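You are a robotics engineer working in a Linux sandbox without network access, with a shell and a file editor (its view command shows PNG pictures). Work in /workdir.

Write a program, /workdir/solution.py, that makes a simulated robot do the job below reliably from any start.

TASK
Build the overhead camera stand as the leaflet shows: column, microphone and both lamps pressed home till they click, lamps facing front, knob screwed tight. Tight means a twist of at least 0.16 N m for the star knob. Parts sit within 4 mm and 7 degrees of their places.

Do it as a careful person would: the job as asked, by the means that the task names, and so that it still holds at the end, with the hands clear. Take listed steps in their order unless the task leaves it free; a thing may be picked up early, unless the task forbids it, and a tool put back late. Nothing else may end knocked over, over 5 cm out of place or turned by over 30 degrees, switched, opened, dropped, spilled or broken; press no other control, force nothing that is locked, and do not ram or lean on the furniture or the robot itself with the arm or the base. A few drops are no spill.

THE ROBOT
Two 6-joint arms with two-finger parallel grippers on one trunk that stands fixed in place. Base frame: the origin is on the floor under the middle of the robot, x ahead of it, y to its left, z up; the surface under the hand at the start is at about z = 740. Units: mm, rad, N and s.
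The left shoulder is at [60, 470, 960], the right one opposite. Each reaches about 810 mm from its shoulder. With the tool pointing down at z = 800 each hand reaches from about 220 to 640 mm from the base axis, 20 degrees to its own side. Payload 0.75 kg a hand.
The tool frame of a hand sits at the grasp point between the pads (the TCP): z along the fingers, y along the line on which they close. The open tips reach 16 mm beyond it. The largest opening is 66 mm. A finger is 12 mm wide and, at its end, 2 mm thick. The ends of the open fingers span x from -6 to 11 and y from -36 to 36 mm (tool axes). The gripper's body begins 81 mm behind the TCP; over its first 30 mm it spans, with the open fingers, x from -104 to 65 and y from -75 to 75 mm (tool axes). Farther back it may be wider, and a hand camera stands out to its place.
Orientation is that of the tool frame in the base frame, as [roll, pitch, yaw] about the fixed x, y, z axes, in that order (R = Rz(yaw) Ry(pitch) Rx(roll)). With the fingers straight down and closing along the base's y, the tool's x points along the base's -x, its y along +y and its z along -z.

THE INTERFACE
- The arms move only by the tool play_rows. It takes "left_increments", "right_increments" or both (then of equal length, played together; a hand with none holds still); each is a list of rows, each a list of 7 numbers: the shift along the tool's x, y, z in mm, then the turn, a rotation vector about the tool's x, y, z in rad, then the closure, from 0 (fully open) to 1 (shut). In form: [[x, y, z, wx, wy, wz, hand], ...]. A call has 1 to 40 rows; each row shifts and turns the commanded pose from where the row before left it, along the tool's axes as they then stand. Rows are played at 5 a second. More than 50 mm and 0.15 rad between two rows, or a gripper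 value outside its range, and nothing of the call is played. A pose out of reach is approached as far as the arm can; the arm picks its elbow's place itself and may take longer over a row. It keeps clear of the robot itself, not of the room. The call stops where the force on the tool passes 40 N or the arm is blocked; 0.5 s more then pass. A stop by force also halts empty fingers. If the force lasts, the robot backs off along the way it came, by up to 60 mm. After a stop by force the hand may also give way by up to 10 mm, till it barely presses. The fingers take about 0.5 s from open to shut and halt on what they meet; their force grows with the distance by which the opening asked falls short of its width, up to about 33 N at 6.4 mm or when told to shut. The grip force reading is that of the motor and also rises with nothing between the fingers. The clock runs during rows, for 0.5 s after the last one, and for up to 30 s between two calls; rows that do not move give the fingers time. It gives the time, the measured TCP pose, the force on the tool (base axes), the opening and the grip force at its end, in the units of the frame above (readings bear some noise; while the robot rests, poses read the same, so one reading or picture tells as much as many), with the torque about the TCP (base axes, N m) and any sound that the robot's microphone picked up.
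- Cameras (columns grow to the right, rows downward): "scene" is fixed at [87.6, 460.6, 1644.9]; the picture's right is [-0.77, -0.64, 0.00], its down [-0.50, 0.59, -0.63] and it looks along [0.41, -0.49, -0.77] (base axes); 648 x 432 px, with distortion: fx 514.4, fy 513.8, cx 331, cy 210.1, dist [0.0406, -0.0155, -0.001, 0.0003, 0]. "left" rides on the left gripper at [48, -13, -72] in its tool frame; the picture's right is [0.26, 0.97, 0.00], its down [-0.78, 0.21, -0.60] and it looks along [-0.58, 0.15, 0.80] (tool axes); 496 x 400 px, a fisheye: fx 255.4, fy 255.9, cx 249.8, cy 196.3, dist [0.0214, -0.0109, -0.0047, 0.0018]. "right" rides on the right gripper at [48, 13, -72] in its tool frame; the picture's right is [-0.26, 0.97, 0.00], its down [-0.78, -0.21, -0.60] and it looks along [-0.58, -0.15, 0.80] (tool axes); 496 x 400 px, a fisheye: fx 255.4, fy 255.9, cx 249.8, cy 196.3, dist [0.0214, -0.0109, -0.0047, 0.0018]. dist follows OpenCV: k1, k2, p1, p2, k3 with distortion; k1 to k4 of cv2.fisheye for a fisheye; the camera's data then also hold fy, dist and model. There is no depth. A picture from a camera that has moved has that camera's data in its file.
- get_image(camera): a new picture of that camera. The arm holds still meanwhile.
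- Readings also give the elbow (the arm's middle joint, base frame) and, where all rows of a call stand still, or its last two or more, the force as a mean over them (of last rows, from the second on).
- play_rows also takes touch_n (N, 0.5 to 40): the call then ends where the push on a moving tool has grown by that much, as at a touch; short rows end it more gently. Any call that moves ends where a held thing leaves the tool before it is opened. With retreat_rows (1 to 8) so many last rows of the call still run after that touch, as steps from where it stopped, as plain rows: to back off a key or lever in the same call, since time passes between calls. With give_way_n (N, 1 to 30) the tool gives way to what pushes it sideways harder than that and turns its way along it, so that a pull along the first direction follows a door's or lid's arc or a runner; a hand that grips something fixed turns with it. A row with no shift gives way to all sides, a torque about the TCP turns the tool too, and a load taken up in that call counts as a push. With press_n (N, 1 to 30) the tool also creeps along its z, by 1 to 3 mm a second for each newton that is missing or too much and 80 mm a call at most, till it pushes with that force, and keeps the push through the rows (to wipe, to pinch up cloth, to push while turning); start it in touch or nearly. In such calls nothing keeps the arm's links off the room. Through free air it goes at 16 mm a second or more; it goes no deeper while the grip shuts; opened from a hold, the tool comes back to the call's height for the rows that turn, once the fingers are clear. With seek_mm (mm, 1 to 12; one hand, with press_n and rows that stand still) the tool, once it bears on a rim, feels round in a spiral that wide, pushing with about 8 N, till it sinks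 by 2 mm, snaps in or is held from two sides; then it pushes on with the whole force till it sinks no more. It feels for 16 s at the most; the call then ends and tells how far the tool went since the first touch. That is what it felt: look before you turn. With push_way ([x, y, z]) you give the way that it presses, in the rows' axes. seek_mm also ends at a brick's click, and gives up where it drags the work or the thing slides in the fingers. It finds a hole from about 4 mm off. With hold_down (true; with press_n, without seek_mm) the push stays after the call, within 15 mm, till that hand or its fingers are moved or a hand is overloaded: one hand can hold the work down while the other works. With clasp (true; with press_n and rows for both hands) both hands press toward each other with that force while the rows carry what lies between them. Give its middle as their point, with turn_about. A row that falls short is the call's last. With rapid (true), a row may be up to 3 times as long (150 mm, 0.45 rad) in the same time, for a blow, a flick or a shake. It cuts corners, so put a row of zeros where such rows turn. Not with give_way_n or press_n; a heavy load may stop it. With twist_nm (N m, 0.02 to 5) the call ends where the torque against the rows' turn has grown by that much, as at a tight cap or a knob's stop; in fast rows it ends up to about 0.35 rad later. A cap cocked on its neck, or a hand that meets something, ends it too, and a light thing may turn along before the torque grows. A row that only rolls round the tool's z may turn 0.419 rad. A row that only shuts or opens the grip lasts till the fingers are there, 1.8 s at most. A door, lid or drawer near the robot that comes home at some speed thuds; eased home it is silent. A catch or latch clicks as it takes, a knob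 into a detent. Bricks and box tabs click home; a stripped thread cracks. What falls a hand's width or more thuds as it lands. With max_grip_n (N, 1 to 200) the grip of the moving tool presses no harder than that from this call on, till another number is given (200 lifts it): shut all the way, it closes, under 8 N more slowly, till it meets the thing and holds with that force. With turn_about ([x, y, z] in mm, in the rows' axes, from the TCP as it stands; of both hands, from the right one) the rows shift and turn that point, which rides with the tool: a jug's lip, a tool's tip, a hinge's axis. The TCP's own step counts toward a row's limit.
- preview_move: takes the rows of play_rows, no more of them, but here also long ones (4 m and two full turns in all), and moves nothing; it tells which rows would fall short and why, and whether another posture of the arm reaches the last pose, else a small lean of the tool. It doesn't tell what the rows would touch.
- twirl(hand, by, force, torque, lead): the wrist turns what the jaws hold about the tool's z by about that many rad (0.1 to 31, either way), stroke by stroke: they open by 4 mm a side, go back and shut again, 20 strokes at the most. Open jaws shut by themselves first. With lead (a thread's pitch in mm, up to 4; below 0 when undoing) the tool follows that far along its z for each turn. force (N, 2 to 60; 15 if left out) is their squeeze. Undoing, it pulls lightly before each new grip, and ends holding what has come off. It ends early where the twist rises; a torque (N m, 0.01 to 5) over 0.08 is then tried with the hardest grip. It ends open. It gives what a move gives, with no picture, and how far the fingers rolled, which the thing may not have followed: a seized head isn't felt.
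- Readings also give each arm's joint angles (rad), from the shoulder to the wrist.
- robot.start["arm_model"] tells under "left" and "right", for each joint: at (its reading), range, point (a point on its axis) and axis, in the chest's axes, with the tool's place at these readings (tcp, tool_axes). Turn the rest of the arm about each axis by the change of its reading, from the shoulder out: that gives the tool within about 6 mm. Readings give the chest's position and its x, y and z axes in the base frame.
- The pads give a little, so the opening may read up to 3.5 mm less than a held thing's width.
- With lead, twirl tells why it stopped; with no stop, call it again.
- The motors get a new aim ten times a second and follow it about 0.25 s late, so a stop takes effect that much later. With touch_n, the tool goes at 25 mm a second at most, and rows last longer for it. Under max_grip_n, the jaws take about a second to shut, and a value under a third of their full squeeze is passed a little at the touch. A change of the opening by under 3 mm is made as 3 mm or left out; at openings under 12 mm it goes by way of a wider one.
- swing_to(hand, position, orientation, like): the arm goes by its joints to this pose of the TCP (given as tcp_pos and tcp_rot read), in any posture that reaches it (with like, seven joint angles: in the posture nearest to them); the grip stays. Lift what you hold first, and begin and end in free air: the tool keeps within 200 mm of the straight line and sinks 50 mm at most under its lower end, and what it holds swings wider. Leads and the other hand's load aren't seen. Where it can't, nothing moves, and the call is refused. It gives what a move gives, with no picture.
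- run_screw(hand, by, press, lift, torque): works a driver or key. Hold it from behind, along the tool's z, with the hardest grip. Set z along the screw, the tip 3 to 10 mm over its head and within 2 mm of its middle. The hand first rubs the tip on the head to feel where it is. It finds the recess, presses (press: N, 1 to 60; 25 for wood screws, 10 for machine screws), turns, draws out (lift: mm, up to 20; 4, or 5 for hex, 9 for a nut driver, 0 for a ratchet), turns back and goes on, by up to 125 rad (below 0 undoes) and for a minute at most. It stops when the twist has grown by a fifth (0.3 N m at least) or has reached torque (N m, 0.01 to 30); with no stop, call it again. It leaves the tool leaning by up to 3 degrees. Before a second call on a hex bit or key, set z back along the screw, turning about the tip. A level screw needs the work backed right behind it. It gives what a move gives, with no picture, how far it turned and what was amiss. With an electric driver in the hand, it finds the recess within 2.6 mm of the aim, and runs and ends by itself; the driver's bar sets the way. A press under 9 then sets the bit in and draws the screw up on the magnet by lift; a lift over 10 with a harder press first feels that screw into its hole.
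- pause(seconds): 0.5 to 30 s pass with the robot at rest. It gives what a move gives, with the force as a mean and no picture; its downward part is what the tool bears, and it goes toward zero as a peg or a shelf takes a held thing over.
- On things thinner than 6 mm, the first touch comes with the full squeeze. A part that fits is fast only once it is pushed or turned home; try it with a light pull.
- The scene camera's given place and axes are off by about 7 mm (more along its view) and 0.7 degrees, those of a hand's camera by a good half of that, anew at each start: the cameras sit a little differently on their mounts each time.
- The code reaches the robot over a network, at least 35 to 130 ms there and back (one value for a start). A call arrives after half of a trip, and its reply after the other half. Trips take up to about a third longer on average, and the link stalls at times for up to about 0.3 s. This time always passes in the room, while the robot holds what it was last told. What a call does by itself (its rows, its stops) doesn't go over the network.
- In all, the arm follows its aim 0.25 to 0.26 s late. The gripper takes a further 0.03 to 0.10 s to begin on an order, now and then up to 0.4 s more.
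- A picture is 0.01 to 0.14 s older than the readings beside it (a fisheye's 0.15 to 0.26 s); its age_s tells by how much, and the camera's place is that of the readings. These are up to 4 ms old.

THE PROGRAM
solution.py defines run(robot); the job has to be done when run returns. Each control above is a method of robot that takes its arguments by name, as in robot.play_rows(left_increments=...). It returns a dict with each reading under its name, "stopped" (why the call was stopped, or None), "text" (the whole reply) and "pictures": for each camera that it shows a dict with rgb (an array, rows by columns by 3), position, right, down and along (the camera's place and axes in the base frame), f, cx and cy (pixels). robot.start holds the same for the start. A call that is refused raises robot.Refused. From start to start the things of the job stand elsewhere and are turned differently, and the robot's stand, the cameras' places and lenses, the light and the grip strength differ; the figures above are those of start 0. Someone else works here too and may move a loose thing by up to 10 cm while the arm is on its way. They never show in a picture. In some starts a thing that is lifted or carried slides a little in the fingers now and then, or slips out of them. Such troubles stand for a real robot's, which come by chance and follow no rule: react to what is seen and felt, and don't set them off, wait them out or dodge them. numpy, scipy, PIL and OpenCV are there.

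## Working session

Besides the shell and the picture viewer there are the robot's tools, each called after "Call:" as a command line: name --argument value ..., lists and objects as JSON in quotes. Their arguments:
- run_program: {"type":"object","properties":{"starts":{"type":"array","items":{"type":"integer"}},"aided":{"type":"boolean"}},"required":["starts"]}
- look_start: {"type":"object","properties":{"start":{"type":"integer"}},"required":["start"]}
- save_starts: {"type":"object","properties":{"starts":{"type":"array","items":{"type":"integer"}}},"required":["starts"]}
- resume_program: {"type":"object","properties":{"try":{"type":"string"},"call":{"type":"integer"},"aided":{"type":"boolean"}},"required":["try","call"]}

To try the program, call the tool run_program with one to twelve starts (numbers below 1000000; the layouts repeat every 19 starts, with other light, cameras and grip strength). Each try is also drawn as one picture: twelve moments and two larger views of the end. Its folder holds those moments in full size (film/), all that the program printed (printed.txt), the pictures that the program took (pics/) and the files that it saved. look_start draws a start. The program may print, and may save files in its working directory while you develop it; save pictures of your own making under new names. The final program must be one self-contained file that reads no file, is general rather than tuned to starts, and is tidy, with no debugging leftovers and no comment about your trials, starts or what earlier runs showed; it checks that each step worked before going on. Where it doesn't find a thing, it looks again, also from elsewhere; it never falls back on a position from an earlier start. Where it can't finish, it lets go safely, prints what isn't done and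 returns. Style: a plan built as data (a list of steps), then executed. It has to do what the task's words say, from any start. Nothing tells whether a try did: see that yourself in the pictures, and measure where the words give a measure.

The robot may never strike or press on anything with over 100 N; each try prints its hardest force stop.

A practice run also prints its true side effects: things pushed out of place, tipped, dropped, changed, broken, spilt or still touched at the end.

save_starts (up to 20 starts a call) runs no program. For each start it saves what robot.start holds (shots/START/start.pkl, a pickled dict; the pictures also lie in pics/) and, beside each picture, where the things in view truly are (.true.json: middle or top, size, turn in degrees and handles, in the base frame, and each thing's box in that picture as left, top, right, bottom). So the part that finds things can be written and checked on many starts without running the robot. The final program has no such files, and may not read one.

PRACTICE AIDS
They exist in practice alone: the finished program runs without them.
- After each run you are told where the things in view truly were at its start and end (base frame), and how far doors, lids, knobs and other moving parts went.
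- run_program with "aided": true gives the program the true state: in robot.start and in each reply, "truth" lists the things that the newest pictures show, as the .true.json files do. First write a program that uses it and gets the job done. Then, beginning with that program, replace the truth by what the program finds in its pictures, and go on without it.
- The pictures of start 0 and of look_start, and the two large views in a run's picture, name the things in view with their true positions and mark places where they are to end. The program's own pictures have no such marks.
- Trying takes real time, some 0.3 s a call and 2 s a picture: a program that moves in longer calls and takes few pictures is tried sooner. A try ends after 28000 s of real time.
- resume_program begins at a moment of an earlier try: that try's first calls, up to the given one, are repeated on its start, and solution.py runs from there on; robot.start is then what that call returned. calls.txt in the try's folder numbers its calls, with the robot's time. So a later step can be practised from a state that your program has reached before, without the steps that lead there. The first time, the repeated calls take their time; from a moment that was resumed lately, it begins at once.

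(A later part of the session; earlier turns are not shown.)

```bash
cd /workdir && cat src/h_job.py
```

```text
# ---------------------------------------------------------------- looking and handling
class Bench(Planner):
    """Both arms at work: looking, taking, setting down."""

    def __init__(self, robot):
        arms = [Arm(robot, side) for side in ('left', 'right')]
        self.boards = {arm.side: Thing(arm.side + ' board', 'board') for arm in arms}
        self.parts = {'base': Thing('base'), **{name: Thing(name, nest[0]) for name, nest in NESTS.items()}}
        super().__init__(arms, [*self.boards.values(), *self.parts.values()])
        self.robot, self.base, self.busy = robot, self.parts['base'], list(arms)

    def travel(self, arm, goal):
        """Go to a pose by a clear way, with the other arm out of the way."""
        for other in self.busy:
            if other is not arm:
                self.park(other)
        self.busy = [arm]
        self.go(arm, goal)

    def go(self, arm, goal):
        distance, angle = apart(goal, arm.T)
        if not (arm.glide(goal) if distance < 20 and angle < 8 else arm.follow(self.way(arm, goal), rest=4)):
            raise Trouble(f'the {arm.side} arm was stopped: {arm.stopped}')

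    def park(self, arm):
        self.go(arm, pose((330, 500 * arm.outward, 1030), facing(0)))

    def snap(self, arm):
        view = arm.picture()
        mask_fingers(view)
        arm.cast = view.sort_colours(arm.cast)
        self.doubt(arm, np.full(6, 0.0012))
        return view

    def look(self, arm, *watched):
        """Take a picture and learn from all that is known in it. Its fits tell of the watched things."""
        view = self.snap(arm)
        view.fits = {}
        known = [t for t in self.things if t.local is not None and (t in watched or self.near(view, t))]
        for thing in sorted(known, key=lambda t: (t is arm.load, t in watched and t is not self.base,
                                                  t.kind != 'board', -t.shape.size)):
            if thing is arm.load:
                view.fits[thing] = self.track(view, thing, spread(0.3, 0.3, 0.5, 0.5), np.r_[4, 1, 4, .04, .17, .04])
            elif thing in watched or thing is self.base:
                view.fits[thing] = self.track(view, thing, spread(0.2, 0.05, 0.03, 0.15), spread(4, 0.5, 0.3, 4))
            else:
                self.see(view, thing, least=0.45)
        return view

    def near(self, view, thing):
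        return norm(thing.middle - view.T[:3, 3]) < 260 + 1.2 * thing.shape.size

    def track(self, view, thing, *sigmas):
        """Fit a thing that may have shifted a little or, failing that, a good deal. None if it isn't seen."""
        before, best = self.snapshot(), (None, None)
        for sigma in sigmas:
            self.doubt(thing, sigma, thing.pivot)
            fit = self.see(view, thing)
            if fit and fit.good and fit.score > (best[0].score + 0.06 if best[0] else 0):
                best = fit, self.snapshot()
            self.restore(before)
            if not fit or best[0] and best[0].edges > 0.75:
                break
        self.restore(best[1] or before)
        self.aim(view)
        return best[0]

    def look_at(self, point, distance, *watched, arms=None, unlike=()):
        arm, T = self.viewpoint(np.array(point, float), distance, arms or self.arms, unlike)
        if arm is None:
            return []
        self.travel(arm, T)
        arm.grip(WIDEST)
        return [self.look(arm, *watched)]

    def gauge_fingers(self, arm):
        """Learn how the camera sits on the hand, from the outline of the fingers."""
        for _ in range(3):
            view = arm.picture()
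            shape, cover = fingers_shape(arm.width, arm.mount), self.cover(view, arm)
            fit = max((view.align(shape, arm.T, cover, seed=seed) for seed in range(5)), key=lambda f: f.edges)
            if fit.edges > 0.9:
                break
            self.go(arm, nudged(arm.T, np.r_[15, 0, 0, 0, 0, 0.25]))
        self.learn(view, arm, fit)

    def find_board(self, arm):
        board = self.boards[arm.side]
        for x, y in ((450, 270), (420, 380), (440, 160), (560, 300), (330, 280)):
            spot = np.array([x, y * arm.outward, TABLE])
            self.travel(arm, self.viewpoint(spot, 350, [arm])[1])
            if arm.cast is None:
                self.gauge_fingers(arm)
            view = self.snap(arm)
            before = self.snapshot()
            if self.find(board, [view.silhouette()], spot[:2], 200):
                board.local = board.local @ flat(0, 0, 0, 90 * round((-90 - yaw_of(board.T)) / 90))
                self.doubt(arm, np.full(6, 0.006))
                self.doubt(board, spread(3, 0, 0, 1))
                fit = self.see(view, board)
                if fit and fit.good and fit.edges > 0.7 and fit.share > 0.6:
                    return view
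                self.restore(before)
        raise Trouble(f'the {board.name} is not to be seen')

    def survey(self):
        """Find the boards, the base and the parts."""
        views = []
        for arm in self.arms:
            arm.resync()
        for arm in self.arms[::-1]:
            views.append(self.find_board(arm))
            board = self.boards[arm.side]
            if arm.side == 'right':
                self.leaflet = board.T[0, 3] + 135
            for x, y in ((110, 130), (-120, 130), (-20, -170)):
                views += self.look_at(board.T[:3, 3] + [x, y * arm.outward, 0], 330, arms=[arm])
            if self.base.local is None:
                self.find(self.base, views[-4:], (500, 0), 250)
        for name, (_, side, nest) in NESTS.items():
            self.choose(self.parts[name], views, [self.boards[side].T @ pose(nest)], 0.4, self.boards[side])
        for name, (_, side, _) in NESTS.items():
            if self.parts[name].local is None:
                self.find(self.parts[name], views, self.boards[side].T[:2, 3], 215)
        behind = [carry(t.T, t.shape.skin)[:, 0].max() + 10 for t in self.things if t.local is not None and t.T[1, 3] < 0]
        self.leaflet = max([self.leaflet, *behind])

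    def search(self, part, place):
        """Look for a part, first round a place and then all over the bench."""
        part.parent, part.local, views = None, None, []
        for _ in range(2):
            views += self.look_at([*place[:2], TABLE + BOARD], 280, unlike=[v.T for v in views])
        if self.find(part, views, place[:2], 150):
            return
        spots = [np.array([x, y]) for x in (300, 450, 600) for y in range(-520, 521, 173)]
        for spot in sorted(spots, key=lambda spot: norm(spot - place[:2])):
            views += self.look_at([*spot, TABLE], 330)
            if self.find(part, views[-4:], spot, 170):
                return
        raise Trouble(f'the {part.name} is not to be found')

    def take(self, part, plan):
        """Grip a part as a plan says, made anew after each look at it. Gives the move that was chosen."""
        seen = False
        for _ in range(8):
            if part.local is None:
                self.search(part, np.array([450.0, 0, TABLE]))
            move = plan()
            if move is None:
                raise Trouble(f'the {part.name} cannot be gripped')
            arm, T = move.arm, move.lying @ move.hold.tool
            distance, angle = apart(backed(T, STAND_OFF), arm.T)
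            if seen and distance < 14 and angle < 12:
                if self.close_on(part, move):
                    return move
                seen = False
            else:
                self.travel(arm, backed(T, STAND_OFF))
                arm.grip(WIDEST)
                seen = bool(self.look(arm, part).fits[part])
            if not seen:
                self.search(part, part.middle)
        raise Trouble(f'the {part.name} could not be taken')

    def close_on(self, part, move):
        arm, hold = move.arm, move.hold
        part.local = part.local @ inv(part.T) @ move.lying
        arm.grip(move.opening)
        arm.glide(backed(part.T @ hold.tool, 22))
        arm.settle(backed(part.T @ hold.tool, 22), 1.2)
        if not self.look(arm, part).fits[part]:
            self.withdraw(arm, 25)
            return False
        arm.glide(part.T @ hold.tool, 6)
        arm.settle(part.T @ hold.tool, 1.0, PAD, tries=2)
        local = inv(arm.T) @ part.T
        arm.grip(0.0)
        if not -5 < arm.width - hold.width < 3:
            arm.grip(move.opening)
            self.withdraw(arm, STAND_OFF)
            return False
        if part is not self.base:
            centre, across = carry(local, hold.centre), local[:3, :3] @ hold.tool[:3, 1]
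            if hold.round:
                across = unit(EY - local[1, 2] * local[:3, 2])
            R = rot(np.cross(across, EY)) @ local[:3, :3]
            part.parent, part.local, part.pivot = arm, pose(centre * [1, 0, 1] - R @ hold.centre, R), hold.centre
            self.forget(part, np.full(6, 1e-3))
            self.doubt(part, np.r_[1.2, 0.6, 1.2, np.radians([1, 2.5, 1])], part.pivot)
            arm.load = part
        return True

    def lift(self, arm, height):
        arm.glide(raised(arm.T, height), 8, free=False)
        self.check_load(arm)

    def check_load(self, arm):
        if arm.width < 5:
            part, arm.load = arm.load, None
            self.put(part, part.T, spread(30, 30, 30, 30))
            raise Trouble(f'the {part.name} slipped out')

    def let_go(self, arm, parent=None, seat=None):
        """Open the fingers and draw back. The load is then taken to be where it was, or in a seat."""
        part, width = arm.load, arm.width
        arm.relax()
        if part:
            self.put(part, part.T if seat is None else seat, spread(1.0, 1.5, 1.0, 2.5), parent)
            arm.load, part.pivot = None, np.zeros(3)
        arm.grip(min(width + 11, WIDEST))
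        self.withdraw(arm, 30)

    def withdraw(self, arm, distance):
        path = arm.straight(arm.T, backed(arm.T, distance), 8)
        arm.follow(np.clip(path, JOINT_LOW + arm.offset - 0.12, JOINT_HIGH + arm.offset + 0.1))


# ---------------------------------------------------------------- the job
# A step names its part, what carries that, and the seat there. The part first meets its carrier at `entry`
# above the seat, is clear of it at `over`, and may be let slide by `fall` where the hand can't follow.
Step = namedtuple('Step', 'part carrier seat entry over fall finish')
PLAN = [
    Step('battery', 'base', (50, -45, 16), 17, 17, 0, None),
    Step('column', 'base', (0, 20, 16), 36, 36, 0, 'press'),
    Step('short spacer', 'column', (0, 0, 36), 110, 124, 42, None),
    Step('lamp bar', 'column', (0, 0, 58), 88, 102, 24, None),
    Step('left lamp', 'lamp bar', (-78, 0, 12), 8, 8, 0, 'press'),
    Step('right lamp', 'lamp bar', (78, 0, 12), 8, 8, 0, 'press'),
    Step('long spacer', 'column', (0, 0, 84), 62, 76, 12, None),
    Step('boom', 'column', (0, 0, 124), 22, 36, 0, None),
    Step('knob', 'column', (0, 0, 150), 10, 10, 0, 'tighten'),
    Step('counterweight', 'boom', (0, 59.5, 12), 17.5, 17.5, 0, None),
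    Step('microphone', 'boom', (0, -55.3, 12), 8, 8, 0, 'press'),
    Step('camera', 'boom', (0, -113, 4), 12, 23, 0, None),
]


class Job(Bench):

    def stand_cost(self, T):
        """How badly the base would stand at a pose: the knob needs an upright hand, and the parts need room."""
        socket = carry(T, (0, 20, 0))[:2]
        far = sorted(norm(socket - arm.shoulder[:2]) for arm in self.arms)
        skin = self.base.shape.skin
        rim = carry(T, skin[(skin[:, 2] == 16) & (np.abs(skin[:, :2]) > [79, 69]).any(1)])
        room = min(shape.distance(carry(inv(U), rim)).min() for shape, U in self.bodies(self.base))
        front = self.boards['right'].T[0, 3] - 195 - rim[:, 0].min()
        return (max(far[0] - 532, 0) / 12) ** 2 + (max(far[1] - 590, 0) / 45) ** 2 + (max(28 - room, 0) / 12) ** 2 + (
            max(front, 0) / 8) ** 2 + 50 * (room < 4)

    def site_base(self):
        """Draw the base to where both arms can work on it."""
        base = self.base
        for _ in range(6):
            here = base.T
            spots = [shifted(here, (x, y, 0)) for x in range(0, -241, -12) for y in range(-96, 97, 12)]
            costs = [self.stand_cost(T) + norm(gap(T, here)[:2] * [1, 2.5]) / 250 for T in spots]
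            goal = spots[int(np.argmin(costs))]
            if self.stand_cost(here) < min(costs) + 0.4:
                return
            way = gap(goal, here)[:3]
            way *= min(1.0, 80 / norm(way))
            move = self.take(base, lambda: self.plan_drag(way))
            arm, way = move.arm, way if move.firm else way * min(1.0, 40 / norm(way))
            local, lag, start = inv(arm.T) @ base.T, arm.lag.copy(), arm.T
            arm.lag += arm.give(8 * unit(way))
            for share in (0.3, 0.6, 1.0):
                arm.glide(shifted(start, share * way), 10, rest=0)
            arm.lag = lag
            moved = arm.T @ local
            self.put(base, flat(*moved[:2, 3], TABLE, yaw_of(moved)), spread(5, 0.3, 0.1, 4))
            self.let_go(arm)
            arm.grip(WIDEST)
            if not self.look(arm).fits.get(base):
                self.search(base, base.middle)

    def plan_drag(self, way):
        base = self.base
        ways = holds('base', base.T)
        poses = np.array([base.T @ h.tool for h in ways])
        options = []
        for arm in self.arms:
            costs = strain(arm, poses, backed(poses, STAND_OFF), pose(way) @ poses)
            for cost, hold, T in zip(costs, ways, poses):
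                if np.isfinite(cost):
                    extra, opening = self.rate_pick(arm, base, base.T, hold, self.bodies(base))
                    firm = abs(T[:3, 1] @ unit(way)) > 0.7
                    cost += extra + 4 * (not firm) + 0.1 * np.abs(arm.solve(T) - arm.joints).sum()
                    options.append(SimpleNamespace(cost=cost, arm=arm, lying=base.T, hold=hold, opening=opening, firm=firm))
        return min((o for o in options if np.isfinite(o.cost)), key=lambda o: o.cost, default=None)

    def fit_part(self, step):
        part, carrier = self.parts[step.part], self.parts[step.carrier]
        rise, falls = step.over + 12, np.arange(0, step.fall + 1, 6)

        def plan():
            seats = [carrier.T @ pose(step.seat) @ twin for twin in twins(part.kind)]
            move = self.plan_move(part, part.T, seats, rise, falls)
            if move:
                move.last = True
                return move
            move = self.plan_detour(part, seats, rise, falls)
            if move:
                move.last = False
            return move

        for _ in range(3):
            move = self.take(part, plan)
            self.lift(move.arm, LIFT)
            self.look(move.arm, part)
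            if move.last:
                return self.insert(step, move)
            self.set_down(move.arm, move.seat)

    def set_down(self, arm, seat):
        part = arm.load
        self.travel(arm, raised(seat, 20) @ inv(part.local))
        self.look(arm, part)
        arm.glide(raised(seat, -1) @ inv(part.local), 5, free=False)
        self.let_go(arm)

    def insert(self, step, move):
        arm, part, carrier = move.arm, move.arm.load, self.parts[step.carrier]
        twin = min(twins(part.kind), key=lambda twin: apart(carrier.T @ twin, move.seat)[1])

        def tool(height, aside=(0, 0)):
            return carrier.T @ pose(np.add(step.seat, (*aside, height))) @ twin @ inv(part.local)

        def miss():
            return carry(inv(carrier.T), part.T[:3, 3]) - step.seat

        self.travel(arm, tool(step.over + 12))
        self.check_load(arm)
        self.look(arm, part, carrier)
        for aside in ((0, 0), (0, 0), (1.8, 0), (-1.8, 0), (0, 1.8), (0, -1.8)):
            for _ in range(3):
                arm.glide(tool(step.entry + 4, aside), 6)
                arm.settle(tool(step.entry + 4, aside), 0.5, part.local[:3, 3])
                self.check_load(arm)
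                self.look(arm, part, carrier)
                if norm(miss()[:2] - aside) < 0.7 and apart(tool(0), arm.T)[1] < 1.2:
                    break
            arm.glide(tool(max(step.entry - 12, -2), aside), 3, free=False)
            self.look(arm, part, carrier)
            if miss()[2] < step.entry - 3.5:
                break
            arm.glide(raised(arm.T, step.entry + 4 - miss()[2]), 5, free=False)
        else:
            raise Trouble(f'the {part.name} would not go in')
        if step.entry > 12:
            arm.glide(tool(move.fall or -2), 7, free=False)
        self.let_go(arm, carrier, carrier.T @ pose(step.seat))
        arm.grip(WIDEST if self.room(arm, WIDEST, [arm.T], self.bodies()) > 4 else arm.opening)
        self.look(arm, part)
        if step.finish:
            getattr(self, step.finish)(part)

    def press(self, part):
        """Push a part home with the fingertips until it clicks."""
        top, opening = {'column': (146, 11.0), 'lamp': (36, 0.0), 'microphone': (45, 6.0)}[part.kind]
        turns = [facing(heading, lean) for heading in range(-180, 180, 10) for lean in range(0, 41, 5)]
        poses = np.array([pose(carry(part.T, top * EZ) - R @ TIP, R) for R in turns])
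        arm, T = self.best_pose(poses, opening, self.arms, self.bodies(part), 25)
        hold = inv(part.T) @ T
        self.travel(arm, raised(T, 28))
        self.look(arm, part)
        arm.grip(opening)
        arm.glide(raised(part.T @ hold, 6), 6)
        arm.settle(raised(part.T @ hold, 6), 0.7, TIP)
        touch = arm.solve(part.T @ hold)
        arm.follow([touch], free=False)
        give = arm.give(-EZ)
        for force in (5, 10, 15, 20, 25, 30, 35):
            if not arm.follow([touch + give * (force - 2.5), touch + give * force], free=False) or 'click' in arm.text:
                break
        arm.relax()
        arm.glide(raised(arm.T, 28), 8, free=False)
        arm.grip(WIDEST if self.room(arm, WIDEST, [arm.T], self.bodies()) > 4 else 30.0)
        self.look(arm, part)

    def tighten(self, knob):
        """Screw the knob down with an upright hand."""
        turns = [facing(heading) for heading in range(-180, 180, 15)]
        poses = np.array([pose(carry(knob.T, 27 * EZ), R) for R in turns])
        arm, T = self.best_pose(poses, 50, self.arms, self.bodies(knob), 25)
        hold = inv(knob.T) @ T
        self.travel(arm, raised(T, 25))
        arm.grip(48.0)
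        self.look(arm, knob)
        arm.glide(knob.T @ hold, 6)
        arm.settle(knob.T @ hold, 0.7)
        for _ in range(3):
            arm.read(self.robot.twirl(hand=arm.side, by=31.0, force=20.0, torque=0.25, lead=1.25))
            if 'twist' in arm.text:
                break
        arm.aim = arm.q + arm.lag.mean(0)
        arm.glide(raised(arm.T, 28), 8, free=False)
        arm.resync()
        self.look(arm, knob)


def run(robot):
    job = Job(robot)
    job.survey()
    job.site_base()
    for step in PLAN:
        job.fit_part(step)
    for arm in job.arms:
        job.park(arm)
```

View /workdir/start0/pics/000_scene.png

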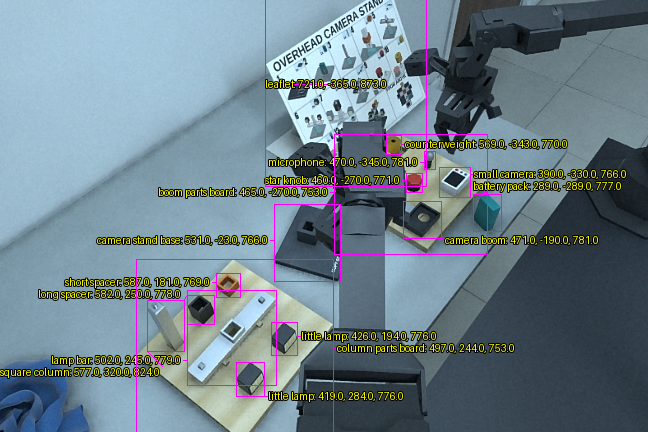

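```bash
cd /workdir && ls runs && ls runs/010_start17 | head -20 && cat nt.sh dev.sh build.sh && cat exp/fake.py && cat exp/smoke.py exp/mkstate.py && cat src/z_exp.py; nproc; free -g
```

```text
002_start2
003_start0
004_start2
005_start0
006_start15
006_start2
006_start5
007_start13
008_start0
008_start10
008_start17
008_start18
008_start22
008_start26
008_start28
008_start33
008_start4
008_start8
009_start1
010_start11
010_start15
010_start17
010_start9
011_start15
012_start15
013_start15
calls.txt
film
film.png
log.pk
notes.txt
pics
printed.txt
solution.py
v0008.jpg
v0010.jpg
v0012.jpg
v0018.jpg
v0020.jpg
v0022.jpg
v0024.jpg
v0028.jpg
v0040.jpg
v0042.jpg
v0049.jpg
v0061.jpg
#!/bin/bash
# nt.sh RUN FROM TO : compact notes between two patterns
sed -n "/$2/,/$3/p" /workdir/runs/$1/notes.txt | sed -E 's/base [0-9.*]+ sh[0-9.]+ s[0-9]+;? ?//; s/ sh[0-9.]+ s([0-9]+)/ s\1/g; s/\[ +/[/g; s/  +/ /g; s/ [0-9]+s\]/]/; s/ \(the readings are from.*//; s/hand(\[[^]]*\]).*/h\1/' | cut -c1-${4:-190}
#!/bin/bash
cd /workdir; ./build.sh solution.py a_geom b_shape c_arm d_view e_parts f_world g_plan h_job x_dev; mkdir -p vers; cp solution.py vers/$(printf %03d $((10#$(ls runs | tail -1 | cut -c1-3)+1))).py
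#!/bin/bash
# build.sh OUT parts...
out=$1; shift; cd /workdir; for p in "$@"; do cat src/$p.py; done > $out; python3 -m py_compile $out && wc -l $out
from lib import *
exec(src('a_geom','b_shape','c_arm','d_view','e_parts','f_world','g_plan','h_job'))
np.set_printoptions(precision=1,suppress=True,linewidth=200)
KIND={'camera stand base':'base','battery pack':'battery','camera boom':'boom','small camera':'camera','square column':'column','little lamp':'lamp','star knob':'knob','boom parts board':'right','column parts board':'left','short spacer':0,'long spacer':0,'lamp bar':0,'counterweight':0,'microphone':0}
def layout(s):
    D={}
    L=[t for f in glob.glob(f'/workdir/shots/{s}/**/*.true.json',recursive=True) for j in [json.load(open(f))] for t in (j if isinstance(j,list) else j.get('things',j.get('truth')))]
    for r in glob.glob('/workdir/runs/008_*'):
        if int(r.split('start')[-1])%19==s and s in(1,10): L+=[t for n,k,o in load(r+'/log.pk') for t in o.get('truth',[])]
    for t in L:
        if t['name'] in KIND: D[KIND[t['name']] or t['name']]=t
    return D
class Fake:
    Refused=Exception
    def __init__(s,n):
        s.start=pickle.load(open(f'/workdir/shots/{n}/start.pkl','rb')); s.r=dict(s.start); s.rows=s.calls=0; s.w=0
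        s.T={a:pose(s.r[a+'_tcp_pos'],Rotation.from_euler('xyz',s.r[a+'_tcp_rot']).as_matrix()) for a in('left','right')}
    def play_rows(s,**k):
        s.calls+=1
        for a in s.T:
            for r in k.get(a+'_increments',[]):
                s.rows+=1; s.T[a]=s.T[a]@pose(r[:3],rot(r[3:6])); s.r[a+'_grip_width']=max(66*(1-r[6]),s.w)
            s.r[a+'_tcp_pos']=s.T[a][:3,3]; s.r[a+'_tcp_rot']=Rotation.from_matrix(s.T[a][:3,:3]).as_euler('xyz')
        s.r['text']='click twist'; return s.r
    def swing_to(s,**k): return s.r
    twirl=pause=swing_to
JOINT_LAG*=1e-6
class Dry(Job):
    def survey(s):
        D=layout(s.n)
        if 'left' not in D: D['left']=dict(centre=[D['right']['centre'][0]+30,D['right']['centre'][1]+520,0],yaw=-90)
        for k,b in s.boards.items(): s.put(b,flat(*D[k]['centre'][:2],740,D[k]['yaw']),np.ones(6))
        s.put(s.base,flat(*D['base']['centre'][:2],740,D['base']['yaw']),np.ones(6))
        for n,(kind,side,nest) in NESTS.items():
            T=s.boards[side].T@pose(nest); t=D.get(kind); p=s.parts[n]
            if t and kind in('battery','knob','counterweight','short spacer','long spacer','microphone'):
                R=turn(EZ,t['yaw'] if not 30<t['tilt']<50 else 0)@turn(EX,t['tilt']); T=pose(t['centre']-R@p.shape.bounds.mean(0),R)
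                if t['tilt']>5: T=shifted(T,EZ*(s.floor(np.array([t['centre']],float))[0]-carry(T,p.shape.skin)[:,2].min()))
            s.put(p,T,np.ones(6))
        s.leaflet=max([s.boards['right'].T[0,3]+135]+[carry(t.T,t.shape.skin)[:,0].max()+10 for t in s.things if t.T[1,3]<0])
        for a in s.arms: s.park(a)
    def look(s,arm,*w): s.looks+=1; return SimpleNamespace(fits={t:SimpleNamespace(edges=1,score=1) for t in s.things})
    def close_on(s,part,move):
        s.robot.w=move.hold.width; r=super().close_on(part,move); s.robot.w=0; move.arm.width=move.hold.width; s.robot.w=move.hold.width
        P,S=move.lying@move.hold.tool,getattr(move,'seat',move.lying)@move.hold.tool
        sg=lambda T:(180-tilt_of(T))*(-1 if T[2,0]>0 else 1)
        s.out+=f' {part.name[:2]+part.name.split()[-1][:2]*(" " in part.name)}:{move.arm.side[0].upper()}{move.cost:.0f}({sg(P):.0f},{sg(S):.0f})'+('' if not getattr(move,'fall',0) else f'f{move.fall}')+('' if getattr(move,'last',1) else 'DETOUR')+(f'w{move.hold.width:.0f}' if part.kind in('microphone','boom','lamp bar') else '')
        return r
    def let_go(s,*a): s.robot.w=0; super().let_go(*a)
def dry(n,mod=None):
    t0=time.time(); r=Fake(n); j=Dry(r); j.n=n; j.looks=0; j.out=''
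    try:
        j.survey()
        if mod: mod(j)
        a=j.base.T; j.site_base(); j.out+=f' {a[:2,3]}->{j.base.T[:2,3]} c{j.stand_cost(j.base.T):.1f}'
        for st in PLAN: j.fit_part(st)
    except Exception as e:
        j.out+=' FAIL '+repr(e)
        if not isinstance(e,Trouble): import traceback; traceback.print_exc()
    print(n,f'{time.time()-t0:.0f}s rows{r.rows} calls{r.calls} looks{j.looks}',j.out,flush=True); return j
if __name__=='__main__':
    for n in map(int,sys.argv[1:]): dry(n)
"""smoke.py RUN CALL: run solution.py against a robot that always repeats logged replies (catches crashes early)."""
import sys,os,runpy; sys.path.insert(0,'/workdir/exp')
from lib import *
L=load(sys.argv[1]); n=int(sys.argv[2]); os.makedirs('/workdir/tmp/smoke',exist_ok=True); os.chdir('/workdir/tmp/smoke'); os.system('rm -f *')
class Stop(BaseException): pass
class R:
    class Refused(Exception): pass
    start=L[n][2]; k=0
    def __getattr__(s,name):
        def call(**k):
            R.k+=1
            if R.k>int(sys.argv[3]): raise Stop()
            import json; json.dumps(k)
            return next(o for m,kk,o in L[n::-1] if (m=='get_image')==(name=='get_image') and (name!='get_image' or kk==k))
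        return call
try: runpy.run_path('/workdir/solution.py')['run'](R())
except Stop: pass
os.system('tail -n 4 notes.txt | cut -c1-200')
"""mkstate.py RUN CALL -> src/y_state.py (state of the job at that call, for resume_program)"""
import sys,os,base64,zlib; sys.path.insert(0,'/workdir/exp')
from replay import *
run,n=sys.argv[1],int(sys.argv[2])
f=f'/workdir/runs/{run}/state{n:04d}.pk'
if os.path.exists(f): st=pickle.load(open(f,'rb'))
else:
    ns,job,L=replay(run,n)
    ns['ROBOT']=None
    code=open('/workdir/src/x_dev.py').read(); exec(code[code.index('def dump_state'):code.index('def load_state')],ns)
    st=ns['dump_state'](job,L[0][2])
open('/workdir/src/y_state.py','w').write('\nSTATE = '+repr(base64.b64encode(zlib.compress(pickle.dumps(st))).decode())+'\n')
print('state of',run,n,len(pickle.dumps(st)))


def run(robot):
    global ROBOT
    np.set_printoptions(formatter={'float': lambda x: f'{x:6.1f}'})
    ROBOT = robot = Logged(robot)
    arm = Arm(robot, 'left')
    arm.resync()
    q = np.array([-1.141, 0.60, 0.98, 0.374, 1.3, -1.07])
    arm.follow(np.linspace(arm.q, q, 14)[1:], free=False, rest=5)
    arm.resync()

    def go(tag, steps, rest=2):
        q0, a0 = arm.q, arm.aim
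        arm.command([a0 + np.array(s) / 1000 for s in steps], rest=rest)
        note(tag, 'dAim', (arm.aim - a0) * 1e3, 'dq', (arm.q - q0) * 1e3, 'lag', (arm.aim - arm.q) * 1e3)
    E6 = np.eye(6)
    for _ in range(4):
        go('zero', [], 2)
    for j in (2, 3):
        for s in (1, -1):
            for _ in range(6):
                go(f'j{j + 1}', [s * 8 * E6[j]])
    d = np.array([0.5, 0.3, 1, 0.5, -1, -0.5])
    for n, rest in ((1, 2), (4, 2), (4, 8)):
        for _ in range(4):
            go('back', [-30 * d, -60 * d, -100 * d, -60 * d], 0)
            go(f'ret{n},{rest}', np.linspace(0, 60, n + 1)[1:, None] * d, rest)
    for _ in range(3):
        go('back', [-30 * d, -60 * d, -100 * d, -60 * d], 0)
        arm.aim = arm.aim + 0.06 * d
        T = arm.chain(arm.aim)[0]
        arm.read(robot.swing_to(hand='left', position=T[:3, 3].tolist(), orientation=Rotation.from_matrix(T[:3, :3]).as_euler('xyz').tolist()))
        note('swing', 'lag', (arm.aim - arm.q) * 1e3)
        go('zero', [], 2)
2
               total        used        free      shared  buff/cache   available
Mem:               3           0           3           0           0           3
Swap:              0           0           0
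```

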